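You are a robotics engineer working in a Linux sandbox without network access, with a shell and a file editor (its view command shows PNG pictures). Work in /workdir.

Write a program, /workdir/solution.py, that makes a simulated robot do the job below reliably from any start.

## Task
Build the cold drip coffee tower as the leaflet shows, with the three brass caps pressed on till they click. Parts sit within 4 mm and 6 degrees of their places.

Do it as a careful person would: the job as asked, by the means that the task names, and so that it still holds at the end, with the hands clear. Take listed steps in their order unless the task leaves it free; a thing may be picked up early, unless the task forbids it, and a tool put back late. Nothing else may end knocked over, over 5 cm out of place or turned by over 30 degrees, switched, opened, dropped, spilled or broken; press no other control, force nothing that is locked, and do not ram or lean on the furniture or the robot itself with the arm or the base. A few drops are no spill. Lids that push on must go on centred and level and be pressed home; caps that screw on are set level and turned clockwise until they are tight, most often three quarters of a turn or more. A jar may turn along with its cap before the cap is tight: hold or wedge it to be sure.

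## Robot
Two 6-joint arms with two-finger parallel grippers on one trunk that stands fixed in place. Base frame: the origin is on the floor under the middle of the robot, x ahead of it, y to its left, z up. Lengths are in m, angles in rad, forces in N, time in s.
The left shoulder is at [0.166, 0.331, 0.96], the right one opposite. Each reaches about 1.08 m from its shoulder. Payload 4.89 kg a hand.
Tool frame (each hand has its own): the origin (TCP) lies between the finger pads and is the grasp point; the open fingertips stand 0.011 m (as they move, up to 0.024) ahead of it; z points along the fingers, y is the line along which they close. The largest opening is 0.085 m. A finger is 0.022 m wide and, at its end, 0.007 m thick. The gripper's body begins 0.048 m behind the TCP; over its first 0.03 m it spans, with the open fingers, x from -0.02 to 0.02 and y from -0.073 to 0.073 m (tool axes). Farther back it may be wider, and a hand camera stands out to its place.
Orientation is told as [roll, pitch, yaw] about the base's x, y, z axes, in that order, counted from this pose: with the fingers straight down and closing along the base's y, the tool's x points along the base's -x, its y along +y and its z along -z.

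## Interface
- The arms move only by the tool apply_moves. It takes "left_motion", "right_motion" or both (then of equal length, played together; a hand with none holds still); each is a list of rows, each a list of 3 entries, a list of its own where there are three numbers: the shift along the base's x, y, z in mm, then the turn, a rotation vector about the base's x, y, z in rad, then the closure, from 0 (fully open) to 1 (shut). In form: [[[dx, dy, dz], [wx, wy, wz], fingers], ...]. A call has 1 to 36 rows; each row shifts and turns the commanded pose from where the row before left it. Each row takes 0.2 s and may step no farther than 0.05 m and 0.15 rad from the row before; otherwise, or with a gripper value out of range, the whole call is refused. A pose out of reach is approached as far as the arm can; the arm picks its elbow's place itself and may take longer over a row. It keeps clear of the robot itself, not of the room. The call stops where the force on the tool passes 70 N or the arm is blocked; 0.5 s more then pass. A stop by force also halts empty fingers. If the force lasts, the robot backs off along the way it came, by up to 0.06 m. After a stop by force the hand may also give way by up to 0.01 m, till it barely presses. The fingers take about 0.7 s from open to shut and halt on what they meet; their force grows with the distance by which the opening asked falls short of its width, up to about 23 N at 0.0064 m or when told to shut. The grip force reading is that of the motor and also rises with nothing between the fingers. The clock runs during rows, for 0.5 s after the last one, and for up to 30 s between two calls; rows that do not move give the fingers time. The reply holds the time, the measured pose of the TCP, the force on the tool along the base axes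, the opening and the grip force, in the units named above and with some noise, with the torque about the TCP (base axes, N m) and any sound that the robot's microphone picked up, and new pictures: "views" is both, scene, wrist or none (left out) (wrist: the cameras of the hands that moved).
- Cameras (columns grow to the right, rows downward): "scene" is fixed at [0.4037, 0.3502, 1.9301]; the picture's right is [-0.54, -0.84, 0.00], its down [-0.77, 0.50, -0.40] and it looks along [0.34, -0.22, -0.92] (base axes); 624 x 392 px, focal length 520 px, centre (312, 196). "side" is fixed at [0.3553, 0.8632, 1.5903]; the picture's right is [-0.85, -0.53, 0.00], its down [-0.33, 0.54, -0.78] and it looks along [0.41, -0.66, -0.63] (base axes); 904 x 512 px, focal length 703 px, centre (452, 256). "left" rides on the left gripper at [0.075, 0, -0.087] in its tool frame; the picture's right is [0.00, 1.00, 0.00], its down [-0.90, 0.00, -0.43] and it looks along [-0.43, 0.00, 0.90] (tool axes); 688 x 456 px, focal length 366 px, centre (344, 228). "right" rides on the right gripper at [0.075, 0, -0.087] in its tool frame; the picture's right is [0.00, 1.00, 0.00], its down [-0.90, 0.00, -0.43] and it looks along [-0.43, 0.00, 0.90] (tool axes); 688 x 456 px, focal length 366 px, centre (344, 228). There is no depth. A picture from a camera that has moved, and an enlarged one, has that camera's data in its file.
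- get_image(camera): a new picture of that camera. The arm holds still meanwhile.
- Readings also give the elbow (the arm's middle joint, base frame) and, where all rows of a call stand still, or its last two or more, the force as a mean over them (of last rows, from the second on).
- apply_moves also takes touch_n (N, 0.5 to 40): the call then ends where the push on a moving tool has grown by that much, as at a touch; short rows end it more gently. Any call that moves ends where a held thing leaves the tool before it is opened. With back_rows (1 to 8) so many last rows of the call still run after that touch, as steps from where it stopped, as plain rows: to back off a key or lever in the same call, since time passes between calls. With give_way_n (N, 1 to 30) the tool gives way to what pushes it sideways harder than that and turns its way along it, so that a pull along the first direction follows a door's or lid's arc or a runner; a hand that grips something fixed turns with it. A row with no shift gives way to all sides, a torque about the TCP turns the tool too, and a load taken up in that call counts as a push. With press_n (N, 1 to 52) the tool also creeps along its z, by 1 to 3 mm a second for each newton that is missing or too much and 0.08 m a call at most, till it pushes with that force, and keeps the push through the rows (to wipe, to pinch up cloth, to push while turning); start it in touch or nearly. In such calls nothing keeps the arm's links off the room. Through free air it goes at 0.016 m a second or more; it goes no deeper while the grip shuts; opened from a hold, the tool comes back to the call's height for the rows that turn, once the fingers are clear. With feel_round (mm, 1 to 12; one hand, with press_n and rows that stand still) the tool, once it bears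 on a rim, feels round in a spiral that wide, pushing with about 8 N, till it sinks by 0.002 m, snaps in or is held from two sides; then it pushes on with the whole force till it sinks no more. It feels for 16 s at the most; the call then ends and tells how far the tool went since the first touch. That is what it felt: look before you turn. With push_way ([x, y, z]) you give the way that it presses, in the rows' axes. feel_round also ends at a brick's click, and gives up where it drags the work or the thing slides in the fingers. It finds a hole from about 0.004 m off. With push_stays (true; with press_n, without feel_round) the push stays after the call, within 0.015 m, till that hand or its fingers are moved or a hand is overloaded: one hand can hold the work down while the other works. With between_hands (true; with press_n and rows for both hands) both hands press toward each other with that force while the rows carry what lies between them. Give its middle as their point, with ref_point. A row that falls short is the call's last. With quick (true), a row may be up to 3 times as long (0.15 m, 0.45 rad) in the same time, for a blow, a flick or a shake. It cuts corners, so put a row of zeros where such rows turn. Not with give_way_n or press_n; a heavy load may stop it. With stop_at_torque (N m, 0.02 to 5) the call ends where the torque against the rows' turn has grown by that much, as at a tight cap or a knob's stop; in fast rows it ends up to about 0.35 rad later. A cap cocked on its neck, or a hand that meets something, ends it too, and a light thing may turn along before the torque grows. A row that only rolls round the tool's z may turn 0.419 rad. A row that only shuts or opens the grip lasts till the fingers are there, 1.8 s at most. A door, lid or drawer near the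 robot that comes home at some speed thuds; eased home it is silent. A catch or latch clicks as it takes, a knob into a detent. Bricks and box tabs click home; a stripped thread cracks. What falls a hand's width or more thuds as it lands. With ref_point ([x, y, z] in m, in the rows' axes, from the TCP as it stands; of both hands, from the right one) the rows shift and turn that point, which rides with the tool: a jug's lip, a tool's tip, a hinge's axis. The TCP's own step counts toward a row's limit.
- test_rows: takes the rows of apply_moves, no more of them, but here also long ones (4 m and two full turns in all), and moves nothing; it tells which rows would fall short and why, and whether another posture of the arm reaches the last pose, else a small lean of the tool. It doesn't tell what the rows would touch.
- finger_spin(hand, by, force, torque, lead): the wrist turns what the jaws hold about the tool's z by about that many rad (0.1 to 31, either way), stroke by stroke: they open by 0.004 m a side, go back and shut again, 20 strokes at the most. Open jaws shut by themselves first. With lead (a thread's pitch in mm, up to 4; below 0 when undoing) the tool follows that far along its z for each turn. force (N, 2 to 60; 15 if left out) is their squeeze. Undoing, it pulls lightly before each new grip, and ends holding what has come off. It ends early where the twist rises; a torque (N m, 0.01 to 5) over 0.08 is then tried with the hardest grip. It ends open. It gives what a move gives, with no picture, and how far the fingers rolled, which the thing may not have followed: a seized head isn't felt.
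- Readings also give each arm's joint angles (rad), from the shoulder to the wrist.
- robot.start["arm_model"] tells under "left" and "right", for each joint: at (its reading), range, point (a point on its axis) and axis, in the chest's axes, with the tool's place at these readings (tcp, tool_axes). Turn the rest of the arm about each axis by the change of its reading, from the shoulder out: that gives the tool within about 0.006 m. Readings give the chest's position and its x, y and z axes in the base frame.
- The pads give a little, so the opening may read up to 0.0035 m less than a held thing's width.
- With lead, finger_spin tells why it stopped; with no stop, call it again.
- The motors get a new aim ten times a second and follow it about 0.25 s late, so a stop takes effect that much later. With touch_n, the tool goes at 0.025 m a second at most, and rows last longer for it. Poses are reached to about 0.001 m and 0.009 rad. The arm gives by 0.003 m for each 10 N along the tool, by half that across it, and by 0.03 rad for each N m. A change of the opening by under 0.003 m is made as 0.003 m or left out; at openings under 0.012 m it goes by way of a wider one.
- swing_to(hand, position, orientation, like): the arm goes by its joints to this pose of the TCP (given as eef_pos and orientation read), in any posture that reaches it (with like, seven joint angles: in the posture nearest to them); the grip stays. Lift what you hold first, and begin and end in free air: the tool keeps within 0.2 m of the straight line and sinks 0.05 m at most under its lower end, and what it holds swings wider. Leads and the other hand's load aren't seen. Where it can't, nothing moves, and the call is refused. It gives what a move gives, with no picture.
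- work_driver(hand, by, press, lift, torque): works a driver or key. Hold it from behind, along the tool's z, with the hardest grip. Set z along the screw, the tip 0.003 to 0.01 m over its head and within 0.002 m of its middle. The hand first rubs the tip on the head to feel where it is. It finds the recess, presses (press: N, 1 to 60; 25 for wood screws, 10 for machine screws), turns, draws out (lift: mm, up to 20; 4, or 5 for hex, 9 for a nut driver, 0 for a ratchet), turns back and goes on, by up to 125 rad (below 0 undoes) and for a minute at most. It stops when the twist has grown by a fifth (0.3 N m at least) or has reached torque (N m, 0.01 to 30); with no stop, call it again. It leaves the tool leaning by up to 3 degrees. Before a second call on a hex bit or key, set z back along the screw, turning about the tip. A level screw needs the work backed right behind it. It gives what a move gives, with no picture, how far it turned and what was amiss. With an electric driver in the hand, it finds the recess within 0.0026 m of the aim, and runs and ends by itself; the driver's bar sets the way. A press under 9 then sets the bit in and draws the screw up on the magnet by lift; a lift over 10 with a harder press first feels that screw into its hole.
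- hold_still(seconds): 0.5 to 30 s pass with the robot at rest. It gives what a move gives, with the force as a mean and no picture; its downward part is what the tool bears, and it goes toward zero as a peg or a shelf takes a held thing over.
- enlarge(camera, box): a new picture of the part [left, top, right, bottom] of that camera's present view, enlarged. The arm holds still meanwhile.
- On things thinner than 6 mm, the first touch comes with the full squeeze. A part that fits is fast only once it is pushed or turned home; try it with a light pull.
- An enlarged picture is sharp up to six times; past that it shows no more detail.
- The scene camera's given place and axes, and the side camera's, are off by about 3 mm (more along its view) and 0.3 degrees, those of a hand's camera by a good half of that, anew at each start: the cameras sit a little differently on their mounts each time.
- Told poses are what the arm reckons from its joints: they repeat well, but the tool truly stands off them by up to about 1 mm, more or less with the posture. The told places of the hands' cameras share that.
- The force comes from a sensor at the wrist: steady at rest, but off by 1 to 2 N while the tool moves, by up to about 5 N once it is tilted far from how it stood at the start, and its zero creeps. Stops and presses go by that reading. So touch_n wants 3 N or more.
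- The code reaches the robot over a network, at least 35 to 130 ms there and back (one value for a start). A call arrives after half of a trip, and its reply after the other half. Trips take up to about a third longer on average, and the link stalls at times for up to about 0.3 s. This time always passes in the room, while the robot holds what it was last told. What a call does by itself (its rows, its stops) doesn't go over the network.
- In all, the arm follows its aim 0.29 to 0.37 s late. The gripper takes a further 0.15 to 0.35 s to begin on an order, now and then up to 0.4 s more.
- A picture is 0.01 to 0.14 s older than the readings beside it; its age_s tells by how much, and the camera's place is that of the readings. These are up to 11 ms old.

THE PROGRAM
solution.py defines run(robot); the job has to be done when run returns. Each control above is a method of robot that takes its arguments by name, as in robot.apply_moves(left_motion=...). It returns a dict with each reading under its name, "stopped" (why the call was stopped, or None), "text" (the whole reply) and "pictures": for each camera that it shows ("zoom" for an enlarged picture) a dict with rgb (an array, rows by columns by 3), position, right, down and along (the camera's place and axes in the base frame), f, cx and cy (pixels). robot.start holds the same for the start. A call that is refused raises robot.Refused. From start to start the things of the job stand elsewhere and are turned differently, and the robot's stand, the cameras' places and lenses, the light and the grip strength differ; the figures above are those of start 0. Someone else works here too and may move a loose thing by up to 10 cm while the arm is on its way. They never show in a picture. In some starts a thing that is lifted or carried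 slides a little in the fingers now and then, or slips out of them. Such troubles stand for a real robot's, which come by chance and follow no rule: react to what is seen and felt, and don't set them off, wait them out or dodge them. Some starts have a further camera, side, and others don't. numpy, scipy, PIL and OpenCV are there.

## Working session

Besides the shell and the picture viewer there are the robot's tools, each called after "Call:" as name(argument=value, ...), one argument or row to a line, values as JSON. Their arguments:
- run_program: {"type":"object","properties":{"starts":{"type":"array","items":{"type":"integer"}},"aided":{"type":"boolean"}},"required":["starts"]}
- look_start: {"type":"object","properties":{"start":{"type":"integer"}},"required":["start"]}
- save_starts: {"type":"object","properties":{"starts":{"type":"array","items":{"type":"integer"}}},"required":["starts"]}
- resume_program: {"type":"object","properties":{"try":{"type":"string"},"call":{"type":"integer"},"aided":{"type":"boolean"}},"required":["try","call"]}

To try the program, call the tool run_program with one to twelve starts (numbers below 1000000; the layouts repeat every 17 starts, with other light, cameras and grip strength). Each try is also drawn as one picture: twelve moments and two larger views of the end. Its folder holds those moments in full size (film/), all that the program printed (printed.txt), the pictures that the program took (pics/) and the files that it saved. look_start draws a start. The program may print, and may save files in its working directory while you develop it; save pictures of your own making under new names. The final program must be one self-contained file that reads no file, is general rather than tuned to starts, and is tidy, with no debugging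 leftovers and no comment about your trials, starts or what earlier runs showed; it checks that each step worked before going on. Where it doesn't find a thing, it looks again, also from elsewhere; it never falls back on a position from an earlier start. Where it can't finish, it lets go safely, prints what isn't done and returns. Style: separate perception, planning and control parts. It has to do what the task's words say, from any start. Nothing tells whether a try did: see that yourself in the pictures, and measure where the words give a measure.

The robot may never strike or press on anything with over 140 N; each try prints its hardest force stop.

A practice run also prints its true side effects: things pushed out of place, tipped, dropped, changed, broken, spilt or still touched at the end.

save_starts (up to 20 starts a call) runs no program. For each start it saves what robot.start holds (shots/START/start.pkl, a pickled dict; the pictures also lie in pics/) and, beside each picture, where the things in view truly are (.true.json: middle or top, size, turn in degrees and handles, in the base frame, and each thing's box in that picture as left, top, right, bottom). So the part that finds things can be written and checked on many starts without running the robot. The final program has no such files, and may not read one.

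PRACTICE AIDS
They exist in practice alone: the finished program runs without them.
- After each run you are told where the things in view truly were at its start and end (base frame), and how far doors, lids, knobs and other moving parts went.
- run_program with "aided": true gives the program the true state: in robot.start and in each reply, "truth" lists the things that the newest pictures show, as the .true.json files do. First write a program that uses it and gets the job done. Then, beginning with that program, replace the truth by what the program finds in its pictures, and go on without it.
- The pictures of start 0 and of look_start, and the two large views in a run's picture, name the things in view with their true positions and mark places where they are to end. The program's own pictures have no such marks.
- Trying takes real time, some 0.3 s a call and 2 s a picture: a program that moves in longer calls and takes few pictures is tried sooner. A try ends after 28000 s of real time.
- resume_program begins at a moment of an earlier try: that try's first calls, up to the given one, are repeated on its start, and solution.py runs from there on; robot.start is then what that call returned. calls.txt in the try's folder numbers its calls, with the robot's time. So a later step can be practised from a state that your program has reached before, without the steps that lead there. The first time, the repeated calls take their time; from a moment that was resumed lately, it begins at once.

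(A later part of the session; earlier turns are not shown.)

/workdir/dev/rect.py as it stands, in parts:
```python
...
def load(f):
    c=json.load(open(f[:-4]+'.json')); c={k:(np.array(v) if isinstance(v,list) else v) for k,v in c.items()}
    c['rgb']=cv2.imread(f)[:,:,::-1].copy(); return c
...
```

Call:
run_program(
  starts=[3,4,9,10],
  aided=true,
)

```text
start 3: the program ran to its end; ended at 285 s after 136 calls; force stops 0; side effects: none; picture: runs/014_start3/film.png
truly, at the start (base frame, m): tower base middle [0.853, 0.08, 0.757], turned -90.0 degrees; long post middle [0.775, 0.54, 0.831], turned -90.0 degrees; short post middle [0.775, 0.48, 0.816], turned -90.0 degrees; long post middle [0.835, 0.54, 0.831], turned -90.0 degrees; short post middle [0.835, 0.48, 0.816], turned -90.0 degrees; long post middle [0.895, 0.54, 0.831], turned -90.0 degrees; short post middle [0.895, 0.48, 0.816], turned -90.0 degrees; tower plate middle [0.75, 0.32, 0.771], turned -90.0 degrees; tower plate middle [0.96, 0.32, 0.771], turned 90.0 degrees; carafe middle [0.675, 0.089, 0.781], turned 117.0 degrees; drip funnel middle [0.95, -0.3, 0.808], turned -90.0 degrees; coffee chamber middle [0.813, -0.408, 0.78], turned 86.0 degrees; filter sieve middle [0.714, -0.11, 0.771], turned -178.0 degrees; drip spreader middle [0.714, -0.41, 0.752], turned 60.0 degrees; water globe middle [0.95, -0.115, 0.833], turned -90.0 degrees; globe stopper middle [0.683, -0.321, 0.749], turned -81.0 degrees
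truly, at the end (base frame, m): tower base middle [0.853, 0.08, 0.757], turned -90.0 degrees; long post middle [0.926, 0.079, 0.841], turned -90.0 degrees; short post middle [0.775, 0.48, 0.816], turned -90.0 degrees; long post middle [0.787, 0.151, 0.841], turned -69.0 degrees; short post middle [0.835, 0.48, 0.816], turned -90.0 degrees; long post middle [0.786, 0.011, 0.841], turned -80.0 degrees; short post middle [0.895, 0.48, 0.816], turned -90.0 degrees; tower plate middle [0.853, 0.081, 0.901], turned -91.0 degrees; tower plate middle [0.96, 0.32, 0.771], turned 90.0 degrees; carafe middle [0.853, 0.08, 0.801], turned 117.0 degrees; drip funnel middle [0.853, 0.08, 0.836], turned -35.0 degrees; coffee chamber middle [0.853, -0.378, 0.772], turned 125.0 degrees; filter sieve middle [0.714, -0.11, 0.771], turned -178.0 degrees; drip spreader middle [0.714, -0.41, 0.752], turned 60.0 degrees; water globe middle [0.95, -0.115, 0.833], turned -90.0 degrees; globe stopper middle [0.683, -0.321, 0.749], turned -81.0 degrees
Not done: the right hand didn't arrive (stopped in row 6 (right hand): the held thing left the tool; the commanded pose is now the measured one)
built 6 t=285

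start 4: the program ran to its end; ended at 545 s after 270 calls; force stops 0; side effects: drip short is still touched; picture: runs/014_start4/film.png
truly, at the start (base frame, m): tower base middle [0.886, 0.042, 0.757], turned 7.0 degrees; long post middle [0.775, 0.49, 0.831], turned -90.0 degrees; short post middle [0.775, 0.43, 0.816], turned -90.0 degrees; long post middle [0.835, 0.49, 0.831], turned -90.0 degrees; short post middle [0.835, 0.43, 0.816], turned -90.0 degrees; long post middle [0.895, 0.49, 0.831], turned -90.0 degrees; short post middle [0.895, 0.43, 0.816], turned -90.0 degrees; tower plate middle [0.75, 0.27, 0.771], turned -90.0 degrees; tower plate middle [0.96, 0.27, 0.771], turned 90.0 degrees; carafe middle [0.707, -0.193, 0.781], turned -23.0 degrees; drip funnel middle [0.95, -0.35, 0.808], turned -90.0 degrees; coffee chamber middle [0.95, -0.265, 0.801], turned -90.0 degrees; filter sieve middle [1.028, -0.441, 0.771], turned 91.0 degrees; drip spreader middle [0.836, -0.421, 0.752], turned 51.0 degrees; water globe middle [0.95, -0.165, 0.833], turned -90.0 degrees; globe stopper middle [0.81, -0.268, 0.749], turned -27.0 degrees
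truly, at the end (base frame, m): tower base middle [0.886, 0.042, 0.757], turned 7.0 degrees; long post middle [0.968, -0.013, 0.842], turned -95.0 degrees; short post middle [0.964, -0.012, 0.979], turned -125.0 degrees; long post middle [0.878, 0.114, 0.841], turned -70.0 degrees; short post middle [0.835, 0.43, 0.816], turned -90.0 degrees; long post middle [0.829, -0.034, 0.842], turned -80.0 degrees; short post middle [0.895, 0.43, 0.816], turned -90.0 degrees; tower plate middle [0.891, 0.042, 0.902], turned 10.0 degrees; tower plate middle [0.96, 0.27, 0.771], turned 90.0 degrees; carafe middle [0.886, 0.042, 0.801], turned -7.0 degrees; drip funnel middle [0.887, 0.042, 0.836], turned -5.0 degrees; coffee chamber middle [0.892, 0.042, 0.903], turned -97.0 degrees; filter sieve middle [0.891, 0.044, 0.924], turned 122.0 degrees; drip spreader middle [0.891, 0.045, 0.96], turned 94.0 degrees; water globe middle [0.95, -0.165, 0.833], turned -90.0 degrees; globe stopper middle [0.81, -0.268, 0.749], turned -27.0 degrees
the sieve wasn't between the fingers
Not done: the short post doesn't go in
built 9 t=545

start 9: the program ran to its end; ended at 287 s after 141 calls; force stops 0; side effects: drip shelf is still touched; picture: runs/014_start9/film.png
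truly, at the start (base frame, m): tower base middle [0.886, 0.029, 0.757], turned -155.0 degrees; long post middle [0.775, 0.49, 0.831], turned -90.0 degrees; short post middle [0.775, 0.43, 0.816], turned -90.0 degrees; long post middle [0.835, 0.49, 0.831], turned -90.0 degrees; short post middle [0.835, 0.43, 0.816], turned -90.0 degrees; long post middle [0.895, 0.49, 0.831], turned -90.0 degrees; short post middle [0.895, 0.43, 0.816], turned -90.0 degrees; tower plate middle [0.75, 0.27, 0.771], turned -90.0 degrees; tower plate middle [0.96, 0.27, 0.771], turned 90.0 degrees; carafe middle [0.67, 0.036, 0.781], turned 99.0 degrees; drip funnel middle [0.95, -0.35, 0.808], turned -90.0 degrees; coffee chamber middle [1.098, -0.43, 0.78], turned 31.0 degrees; filter sieve middle [0.809, -0.39, 0.771], turned -45.0 degrees; drip spreader middle [0.747, -0.163, 0.752], turned 124.0 degrees; water globe middle [0.95, -0.165, 0.833], turned -90.0 degrees; globe stopper middle [0.71, -0.322, 0.749], turned 151.0 degrees
truly, at the end (base frame, m): tower base middle [0.886, 0.029, 0.757], turned -155.0 degrees; long post middle [0.921, 0.119, 0.841], turned -86.0 degrees; short post middle [0.775, 0.43, 0.816], turned -90.0 degrees; long post middle [0.916, -0.037, 0.841], turned -125.0 degrees; short post middle [0.835, 0.43, 0.816], turned -90.0 degrees; long post middle [0.795, 0.06, 0.841], turned -75.0 degrees; short post middle [0.895, 0.43, 0.816], turned -90.0 degrees; tower plate middle [0.868, 0.049, 0.941], turned -155.0 degrees; tower plate middle [0.96, 0.27, 0.771], turned 90.0 degrees; carafe middle [0.886, 0.03, 0.801], turned 99.0 degrees; drip funnel middle [0.885, 0.03, 0.836], turned -40.0 degrees; coffee chamber middle [1.098, -0.43, 0.78],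 turned 31.0 degrees; filter sieve middle [0.809, -0.39, 0.771], turned -45.0 degrees; drip spreader middle [0.747, -0.163, 0.752], turned 124.0 degrees; water globe middle [0.95, -0.165, 0.833], turned -90.0 degrees; globe stopper middle [0.71, -0.322, 0.749], turned 151.0 degrees
Not done: the plate doesn't go in
built 5 t=287

start 10: the program ran to its end; ended at 426 s after 213 calls; force stops 0; side effects: drip short is still touched; picture: runs/014_start10/film.png
truly, at the start (base frame, m): tower base middle [0.833, 0.019, 0.757], turned -90.0 degrees; long post middle [0.775, 0.49, 0.831], turned -90.0 degrees; short post middle [0.775, 0.43, 0.816], turned -90.0 degrees; long post middle [0.835, 0.49, 0.831], turned -90.0 degrees; short post middle [0.835, 0.43, 0.816], turned -90.0 degrees; long post middle [0.895, 0.49, 0.831], turned -90.0 degrees; short post middle [0.895, 0.43, 0.816], turned -90.0 degrees; tower plate middle [0.75, 0.27, 0.771], turned -90.0 degrees; tower plate middle [0.96, 0.27, 0.771], turned 90.0 degrees; carafe middle [0.787, -0.236, 0.781], turned 168.0 degrees; drip funnel middle [0.95, -0.35, 0.808], turned -90.0 degrees; coffee chamber middle [0.675, -0.239, 0.78], turned -6.0 degrees; filter sieve middle [0.782, -0.386, 0.771], turned 93.0 degrees; drip spreader middle [0.687, -0.376, 0.752], turned 137.0 degrees; water globe middle [0.95, -0.165, 0.833], turned -90.0 degrees; globe stopper middle [0.674, -0.048, 0.749], turned -47.0 degrees
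truly, at the end (base frame, m): tower base middle [0.833, 0.019, 0.757], turned -90.0 degrees; long post middle [0.905, 0.019, 0.841], turned -120.0 degrees; short post middle [0.901, 0.02, 1.0], turned -120.0 degrees; long post middle [0.766, -0.051, 0.841], turned -85.0 degrees; short post middle [0.835, 0.43, 0.816], turned -90.0 degrees; long post middle [0.767, 0.089, 0.841], turned -75.0 degrees; short post middle [0.895, 0.43, 0.816], turned -90.0 degrees; tower plate middle [0.832, 0.02, 0.901], turned -90.0 degrees; tower plate middle [0.96, 0.27, 0.771], turned 90.0 degrees; carafe middle [0.833, 0.019, 0.801], turned -171.0 degrees; drip funnel middle [0.834, 0.019, 0.836], turned -40.0 degrees; coffee chamber middle [0.832, 0.02, 0.902], turned 19.0 degrees; filter sieve middle [0.832, 0.02, 0.923], turned 125.0 degrees; drip spreader middle [0.833, 0.019, 0.959], turned 169.0 degrees; water globe middle [0.95, -0.165, 0.833], turned -90.0 degrees; globe stopper middle [0.674, -0.048, 0.749], turned -47.0 degrees
Not done: the short post doesn't go in
built 9 t=426
```

```bash
cd /workdir && f(){ awk "/^STEP $2/{p=1} p" runs/$1/log.txt | sed -E 's/stopped in row ([0-9]+) \([a-z]+ hand\): the force on the tool changed.*F /touch \1 F /' | cut -c1-150 | head -$3; }; echo == 9; f 014_start9 "lower" 34; echo == 10; f 014_start10 "short" 24;  echo == 3; f 014_start3 "chamber" 24
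```

```text
== 9
STEP lower plate #107 t=230 real=342 cpu=21
  plan plate [750.  269.2 771. ] l0/h12/2.0
      fit left30 plate 1 d [-0.4 -0.   0. ] w [0.  0.  0.2] sup 0.60 n 172 lean 0.0 err [-0.4 -0.9  0. ] tilt 0
      fit left30 plate 1 d [-0.3  0.   0. ] w [ 0.   0.  90.2] sup 0.45 n 172 lean 0.0 err [-0.3 -0.8  0. ] tilt 0
      fit left30 plate 1 d [-0.3  0.   0. ] w [  -0.    -0.  -179.8] sup 0.48 n 166 lean 0.0 err [-0.3 -0.8  0. ] tilt 0
      fit left30 plate 1 d [-0.3  0.   0. ] w [  0.    0.  -89.8] sup 0.47 n 172 lean 0.0 err [-0.4 -0.8  0. ] tilt 0
      fit left31 plate 1 d [ 0.8 -0.1  0. ] w [ 0.   0.  -0.3] sup 0.65 n 68 lean 0.0 err [ 0.3 -1.   0. ] tilt 0
    shut #114 61.3 42.1
      fit left32 plate 1 d [ 1.   0.3 -1.1] w [-0.3  0.1  0.2] sup 0.96 n 56 lean 0.6 err [ 0.1  0.1 -1. ] tilt 0
      fit left32 plate 1 d [ 1.   0.3 -1.3] w [-0.3 -0.1  0.2] sup 0.93 n 56 lean 0.7 err [ 0.1  0.  -1.1] tilt 0
      fit left33 plate 1 d [-0.1 -0.  -0.1] w [-0.1  0.3 -0. ] sup 0.93 n 56 lean 0.1 err [-0.2  0.2 -1.1] tilt 1
      fit left33 plate 1 d [-0.1 -0.  -0.1] w [-0.1  0.3 -0. ] sup 0.93 n 56 lean 0.1 err [-0.2  0.2 -1.1] tilt 1
      fit left33 long post 4 d [-1.5  2.4  0. ] w [0.  0.  0.1] sup 0.66 n 60 lean 0.0 err [-1.9  0.8  0. ] tilt 0
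      fit left33 long post 1 d [0. 0. 0.] w [0. 0. 0.] sup 0.00 n 0 lean 0.0 err [-0.6  1.2  0. ] tilt 0
      fit left33 long post 1 d [-0.  0.  0.] w [0. 0. 0.] sup 0.68 n 56 lean 0.0 err [-1.9  0.8  0. ] tilt 0
      fit left33 long post 1 d [0. 0. 0.] w [0. 0. 0.] sup 0.00 n 0 lean 0.0 err [-1.1  1.9  0. ] tilt 0
      fit left34 plate 1 d [ 0.  0. -0.] w [-0. -0. -0.] sup 0.90 n 56 lean 0.1 err [-0.1  0.1 -1.3] tilt 1
      fit left34 plate 1 d [ 0.  0. -0.] w [-0. -0. -0.] sup 0.90 n 56 lean 0.1 err [-0.1  0.1 -1.3] tilt 1
      fit left34 long post 4 d [-2.1  2.4  0. ] w [0.  0.  0.1] sup 0.61 n 50 lean 0.0 err [-4.  3.  0.] tilt 0
      fit left34 long post 1 d [0. 0. 0.] w [0. 0. 0.] sup 0.00 n 0 lean 0.0 err [-2.9  3.7  0. ] tilt 0
      fit left34 long post 1 d [-0.  0.  0.] w [0. 0. 0.] sup 0.56 n 48 lean 0.0 err [-4.1  3.   0. ] tilt 0
      fit left34 long post 1 d [0. 0. 0.] w [0. 0. 0.] sup 0.00 n 0 lean 0.0 err [-3.   4.4  0. ] tilt 0
    #122 t=261 {'touch_n': 5} | touch 10 F [0.3, -0.9, -0.6] z 935.7
    lowered to 26.1 lateral [-0.9  0.3]
      fit left35 plate 1 d [-0. -0.  0.] w [-0.   0.2  0. ] sup 0.90 n 56 lean 0.2 err [-0.2 -0.7 -1.5] tilt 0
      fit left35 plate 1 d [-0. -0.  0.] w [-0.   0.2  0. ] sup 0.88 n 56 lean 0.3 err [-0.2 -0.7 -1.5] tilt 0
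      fit left35 long post 4 d [-3.6  3.2  0. ] w [ 0.   0.  -0.1] sup 0.17 n 37 lean 0.0 err [-7.6  6.4  0. ] tilt 0
      fit left35 long post 1 d [0. 0. 0.] w [0. 0. 0.] sup 0.00 n 0 lean 0.0 err [-6.3  6.8  0. ] tilt 0
      fit left35 long post 1 d [ 0.8 -1.   0. ] w [0. 0. 0.] sup 0.43 n 51 lean 0.0 err [-6.8  5.4  0. ] tilt 0
      fit left35 long post 1 d [0. 0. 0.] w [0. 0. 0.] sup 0.00 n 0 lean 0.0 err [-6.7  7.5  0. ] tilt 0
      fit left36 plate 1 d [-0.1 -0.  -0. ] w [-0.  0.  0.] sup 0.84 n 56 lean 0.4 err [ 0.6  0.1 -1.1] tilt 0
      fit left36 plate 1 d [-0.1 -0.  -0. ] w [-0.   0.1  0.1] sup 0.84 n 56 lean 0.4 err [ 0.6  0.1 -1.1] tilt 0
      fit left36 long post 4 d [-1.2  0.7  0. ] w [ 0.  0. -0.] sup 0.70 n 50 lean 0.0 err [-8.   6.2  0. ] tilt 0
      fit left36 long post 1 d [0. 0. 0.] w [0. 0. 0.] sup 0.00 n 0 lean 0.0 err [-7.5  7.4  0. ] tilt 0
== 10
STEP short post 2 #178 t=368 real=558 cpu=24
  plan short post [775.3 430.1 816. ] l45/h76/1.7
      fit left36 short post 1 d [ 0.1 -0.2  0. ] w [0. 0. 0.] sup 0.72 n 193 lean 0.0 err [ 0.4 -0.1  0. ] tilt 0
      fit left37 short post 1 d [ 0.4 -0.1  0. ] w [0. 0. 0.] sup 0.56 n 144 lean 0.0 err [ 0.8 -0.2  0. ] tilt 0
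    shut #186 22.8 24.0
      fit left38 short post 1 d [ 0.5  0.  -0.8] w [-0.   0.2  0. ] sup 0.75 n 115 lean 0.2 err [ 1.5  0.3 -0.2] tilt 0
      fit left38 short post 1 d [ 0.9  0.1 -0.8] w [-0.1  0.6  0. ] sup 0.75 n 115 lean 0.7 err [ 1.8  0.4 -0.2] tilt 0
      fit left39 short post 1 d [ 0.4 -0.  -0. ] w [ 0.1  0.1 -0. ] sup 0.77 n 115 lean 0.4 err [ 1.1 -0.1 -0.6] tilt 0
      fit left39 short post 1 d [ 0.7 -0.1  0. ] w [ 0.1  0.3 -0. ] sup 0.78 n 114 lean 0.6 err [ 1.4 -0.1 -0.6] tilt 0
      fit left39 spreader 7 d [-0.  -1.2  0. ] w [ 0.   0.  -0.1] sup 0.63 n 130 lean 0.0 err [-0.   0.6  0.5] tilt 0
      fit left39 long post 1 d [ 0.4 -0.7  0. ] w [0. 0. 0.] sup 0.61 n 38 lean 0.0 err [ 0.3  0.7 -0. ] tilt 0
      fit left40 short post 1 d [ 0.9 -0.2  0.3] w [-0.1 -0.4 -0. ] sup 0.77 n 114 lean 0.4 err [ 2.  -0.8  0.4] tilt 0
      fit left40 short post 1 d [ 1.  -0.3  0.3] w [-0.1 -0.4 -0. ] sup 0.78 n 114 lean 0.4 err [ 2.1 -0.8  0.4] tilt 0
      fit left40 spreader 7 d [-0.2 -0.1  0. ] w [0. 0. 0.] sup 0.63 n 136 lean 0.0 err [-0.2  0.5  0.5] tilt 0
      fit left40 long post 1 d [-0.2 -0.3  0. ] w [0. 0. 0.] sup 0.20 n 23 lean 0.0 err [-0.   0.3 -0. ] tilt 0
    #194 t=401 {'touch_n': 5} | touch 10 F [-0.2, 1.1, -0.3] z 998.7
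    lowered to 14.9 lateral [-0.5  0.2]
      fit left41 short post 1 d [ 0.2 -0.1  0. ] w [ 0.  0. -0.] sup 0.74 n 114 lean 0.2 err [ 2.7 -0.3 -0.3] tilt 0
      fit left41 short post 1 d [ 0.3 -0.1  0. ] w [ 0.   0.2 -0. ] sup 0.74 n 115 lean 0.3 err [ 2.7 -0.3 -0.3] tilt 0
      fit left41 spreader 7 d [-0.3  0.3  0. ] w [ 0.  0. -0.] sup 0.57 n 148 lean 0.0 err [-0.5  0.8  0.5] tilt 0
      fit left41 long post 1 d [-0.3 -0.1  0. ] w [0. 0. 0.] sup 0.32 n 33 lean 0.0 err [-0.6  0.5 -0. ] tilt 0
      fit left42 short post 1 d [ 0.2 -0.1  0. ] w [-0.  -0.1 -0. ] sup 0.77 n 114 lean 0.1 err [ 2.8 -0.4  0.3] tilt 0
      fit left42 short post 1 d [ 0.3 -0.1  0.1] w [-0.  -0.2 -0. ] sup 0.77 n 117 lean 0.0 err [ 2.9 -0.4  0.3] tilt 0
      fit left42 spreader 7 d [ 0.1 -0.1  0. ] w [0. 0. 0.] sup 0.63 n 134 lean 0.0 err [-0.4  0.6  0.5] tilt 0
== 3
STEP chamber #125 t=262 real=375 cpu=21
  plan chamber [ 812.9 -407.6  780. ] r22/h81/1.8
      fit right12 chamber 1 d [ 0.1 -0.5  0. ] w [0. 0. 0.] sup 0.76 n 229 lean 0.0 err [ 0.  -0.1  0. ] tilt 0
      fit right13 chamber 1 d [-0.1 -0.1  0. ] w [ 0.  0. -0.] sup 0.64 n 234 lean 0.0 err [-0.  -0.2  0. ] tilt 0
    shut #133 54.0 23.9
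      fit right14 chamber 1 d [-0.1 -0.  -0.4] w [ 0.  -0.1 -0. ] sup 0.69 n 225 lean 0.3 err [ 0.3 -0.1 -0.7] tilt 0
      fit right14 chamber 1 d [-0.  -0.  -0.5] w [-0.  -0.1 -0. ] sup 0.70 n 225 lean 0.2 err [ 0.4 -0.1 -0.8] tilt 0
    #136 t=285 {} | stopped in row 6 (right hand): the held thing left the tool; the commanded pose is now the measured one {} F [-0.1, 0.3, 0.0] z 90
  !! #136 the right hand didn't arrive (stopped in row 6 (right hand): the held thing left the tool; the commanded pose is now the measured one)
END #136 t=285 real=406 cpu=21
```

```bash
cd /workdir && f(){ awk "/^STEP $2/{p=1} p" runs/$1/log.txt | sed -E 's/stopped in row ([0-9]+) \([a-z]+ hand\): the force on the tool changed.*F /touch \1 F /' | cut -c1-150 ; }; f 014_start4 "lower" | grep -v " fit " | head -50; f 014_start4 "sieve" | head -12; grep -h "shut\|plan" runs/014_start10/log.txt | cut -c1-60 | paste - - ; python - <<'E'
import json,glob
t=json.load(open(glob.glob('/workdir/shots/0/pics/*scene.true.json')[0])); print({x['name']:x['size'] for x in t['things']})
E
```

```text
STEP lower plate #128 t=262 real=395 cpu=21
  plan plate [749.4 271.2 771. ] l0/h12/1.8
    shut #135 61.199999999999996 28.3
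    #143 t=295 {'touch_n': 5} | touch 23 F [0.3, -0.3, 0.4] z 906.8
    lowered to -0.9 lateral [ 0.  -0.6]
STEP chamber #146 t=299 real=454 cpu=22
  plan chamber [ 950.1 -264.4  801. ] r22/h81/1.9
    shut #154 54.699999999999996 28.4
    #162 t=337 {'touch_n': 5} | touch 28 F [0.2, 0.0, 1.4] z 944.1
    lowered to -0.3 lateral [ 1.2 -0.4]
STEP sieve #165 t=342 real=519 cpu=23
  plan sieve [1028.7 -440.1  771. ] r22/h72/3.5
    shut #172 0.0 22.4
  !! #174 the sieve wasn't between the fingers
  look [1042.9 -440.   752. ] 35 ('right21', array([1005.3, -505.1,  959.7])) {'sieve': 1}
  look [1105.5 -386.1  771. ] 55 ('right22', array([1036.5, -385.6,  958.8])) {'sieve': 1}
  plan sieve [1110.4 -384.2  771. ] r38/h66/3.2+l12/h73/3.2
    shut #186 55.800000000000004 28.6
    #194 t=401 {'touch_n': 5} | touch 10 F [1.3, 0.4, 0.8] z 806.7
    lowered to 0.0 lateral [-0.2  0.6]
  plan sieve [660.1 -98.7 771. ] l12/h73/3.2
    shut #205 55.1 28.5
    #213 t=444 {'touch_n': 5} | touch 29 F [-0.2, 0.0, 1.1] z 965.9
    lowered to -1.4 lateral [0.7 0.5]
STEP spreader #216 t=448 real=665 cpu=26
  plan spreader [ 836.1 -420.8  752.5] r22/h39/2.5
    shut #224 16.0 28.7
    #232 t=483 {'touch_n': 5} | touch 15 F [0.4, -0.2, 1.3] z 986.3
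    lowered to -0.0 lateral [-0.3 -0.5]
STEP short post 1 #235 t=488 real=724 cpu=27
  plan short post [774.8 430.8 816. ] l45/h76/1.7
    shut #243 22.4 28.6
    #251 t=522 {'touch_n': 5} | touch 5 F [0.5, 0.9, 1.4] z 1023.1
    lowered to 24.2 lateral [-0.1 -0.5]
    #257 t=529 {'touch_n': 5} | touch 6 F [0.2, -1.1, 0.6] z 1022.0
    lowered to 23.9 lateral [0.3 0.1]
    #263 t=537 {'touch_n': 5} | touch 6 F [-0.5, -0.1, 1.1] z 1022.0
    lowered to 23.8 lateral [0.5 0.3]
    #269 t=544 {'touch_n': 5} | touch 5 F [-0.2, -0.6, 1.7] z 1021.9
    lowered to 22.3 lateral [0.8 0. ]
  !! #270 the short post doesn't go in
END #270 t=545 real=848 cpu=28
STEP sieve #165 t=342 real=519 cpu=23
  plan sieve [1028.7 -440.1  771. ] r22/h72/3.5
      fit right19 sieve 1 d [ 0.  -0.1  0. ] w [0. 0. 0.] sup 0.86 n 149 lean 0.0 err [0.7 0.9 0. ] tilt 0
      fit right20 sieve 1 d [-0.5  0.   0. ] w [0. 0. 0.] sup 0.03 n 145 lean 0.0 err [-81.8 -55.1   0. ] tilt 0
    shut #172 0.0 22.4
  !! #174 the sieve wasn't between the fingers
  look [1042.9 -440.   752. ] 35 ('right21', array([1005.3, -505.1,  959.7])) {'sieve': 1}
      fit right21 sieve 1 d [-1.9  6.   0. ] w [0. 0. 0.] sup 0.30 n 130 lean 0.0 err [-2.9 -5.   0. ] tilt 0
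      fit right21 sieve 1 d [-3.8 -4.5  0. ] w [0. 0. 0.] sup 0.28 n 73 lean 0.0 err [-136.8  -57.5    0. ] tilt 0
      fit right21 sieve 1 d [-4.6  3.1  0. ] w [0. 0. 0.] sup 0.11 n 117 lean 0.0 err [ -14.6 -157.9    0. ] tilt 0
  look [1105.5 -386.1  771. ] 55 ('right22', array([1036.5, -385.6,  958.8])) {'sieve': 1}
      fit right22 sieve 1 d [ 2.  -0.7  0. ] w [0. 0. 0.] sup 0.11 n 63 lean 0.0 err [-128.    72.3    0. ] tilt 0
  plan carafe [ 788.1 -234.7  781. ] r22/h86/1.8	    shut #24 53.1 23.4
  plan funnel [ 951.9 -348.8  808. ] r12/h50/2.9	    shut #42 56.099999999999994 23.7
  plan long post [775.4 489.9 831. ] l22/h133/1.9	    shut #61 22.8 23.6
  plan long post [835.  489.8 831. ] l38/h101/1.9	    shut #78 22.8 23.9
  plan long post [895.3 490.7 831. ] l38/h101/1.8	    shut #95 22.8 23.3
  plan plate [749.9 270.6 771. ] l0/h12/1.6	    shut #113 61.199999999999996 24.0
  plan chamber [ 675.8 -238.4  780. ] l22/h81/1.8	    shut #131 54.3 23.4
  plan sieve [ 783.3 -384.7  771. ] r12/h73/3.2	    shut #149 54.9 23.8
  plan spreader [ 688.6 -374.8  752.5] r22/h39/2.5	    shut #167 15.6 23.2
  plan short post [775.3 430.1 816. ] l45/h76/1.7	    shut #186 22.8 24.0
{'tower base': [0.196, 0.196, 0.035], 'long post': [0.023, 0.023, 0.162], 'short post': [0.023, 0.023, 0.132], 'tower plate': [0.18, 0.18, 0.012], 'carafe': [0.072, 0.072, 0.082], 'drip funnel': [0.056, 0.056, 0.04], 'coffee chamber': [0.068, 0.068, 0.08], 'filter sieve': [0.056, 0.056, 0.062], 'drip spreader': [0.054, 0.054, 0.025], 'water globe': [0.092, 0.092, 0.122], 'globe stopper': [0.058, 0.058, 0.019]}
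```

```bash
cd /workdir; ls; wc -l src/*.py dev/*.py
```

```text
dev
pics
runs
shots
solution.py
src
start0
    97 src/a_geometry.py
   355 src/b_shapes.py
   121 src/c_robot_model.py
   268 src/d_perception.py
   191 src/e_finding.py
   371 src/f_planning.py
   138 src/g_control.py
   280 src/h_job.py
     5 dev/build.py
    41 dev/data.py
    61 dev/dbg.py
    18 dev/e1.py
    23 dev/e2.py
    38 dev/e3.py
    22 dev/e4.py
    22 dev/e5.py
    49 dev/lib0.py
    15 dev/mont.py
    35 dev/rect.py
    15 dev/rp.py
  1821 dev/sol.py
    12 dev/viz.py
     9 dev/worlds.py
  4007 total
```

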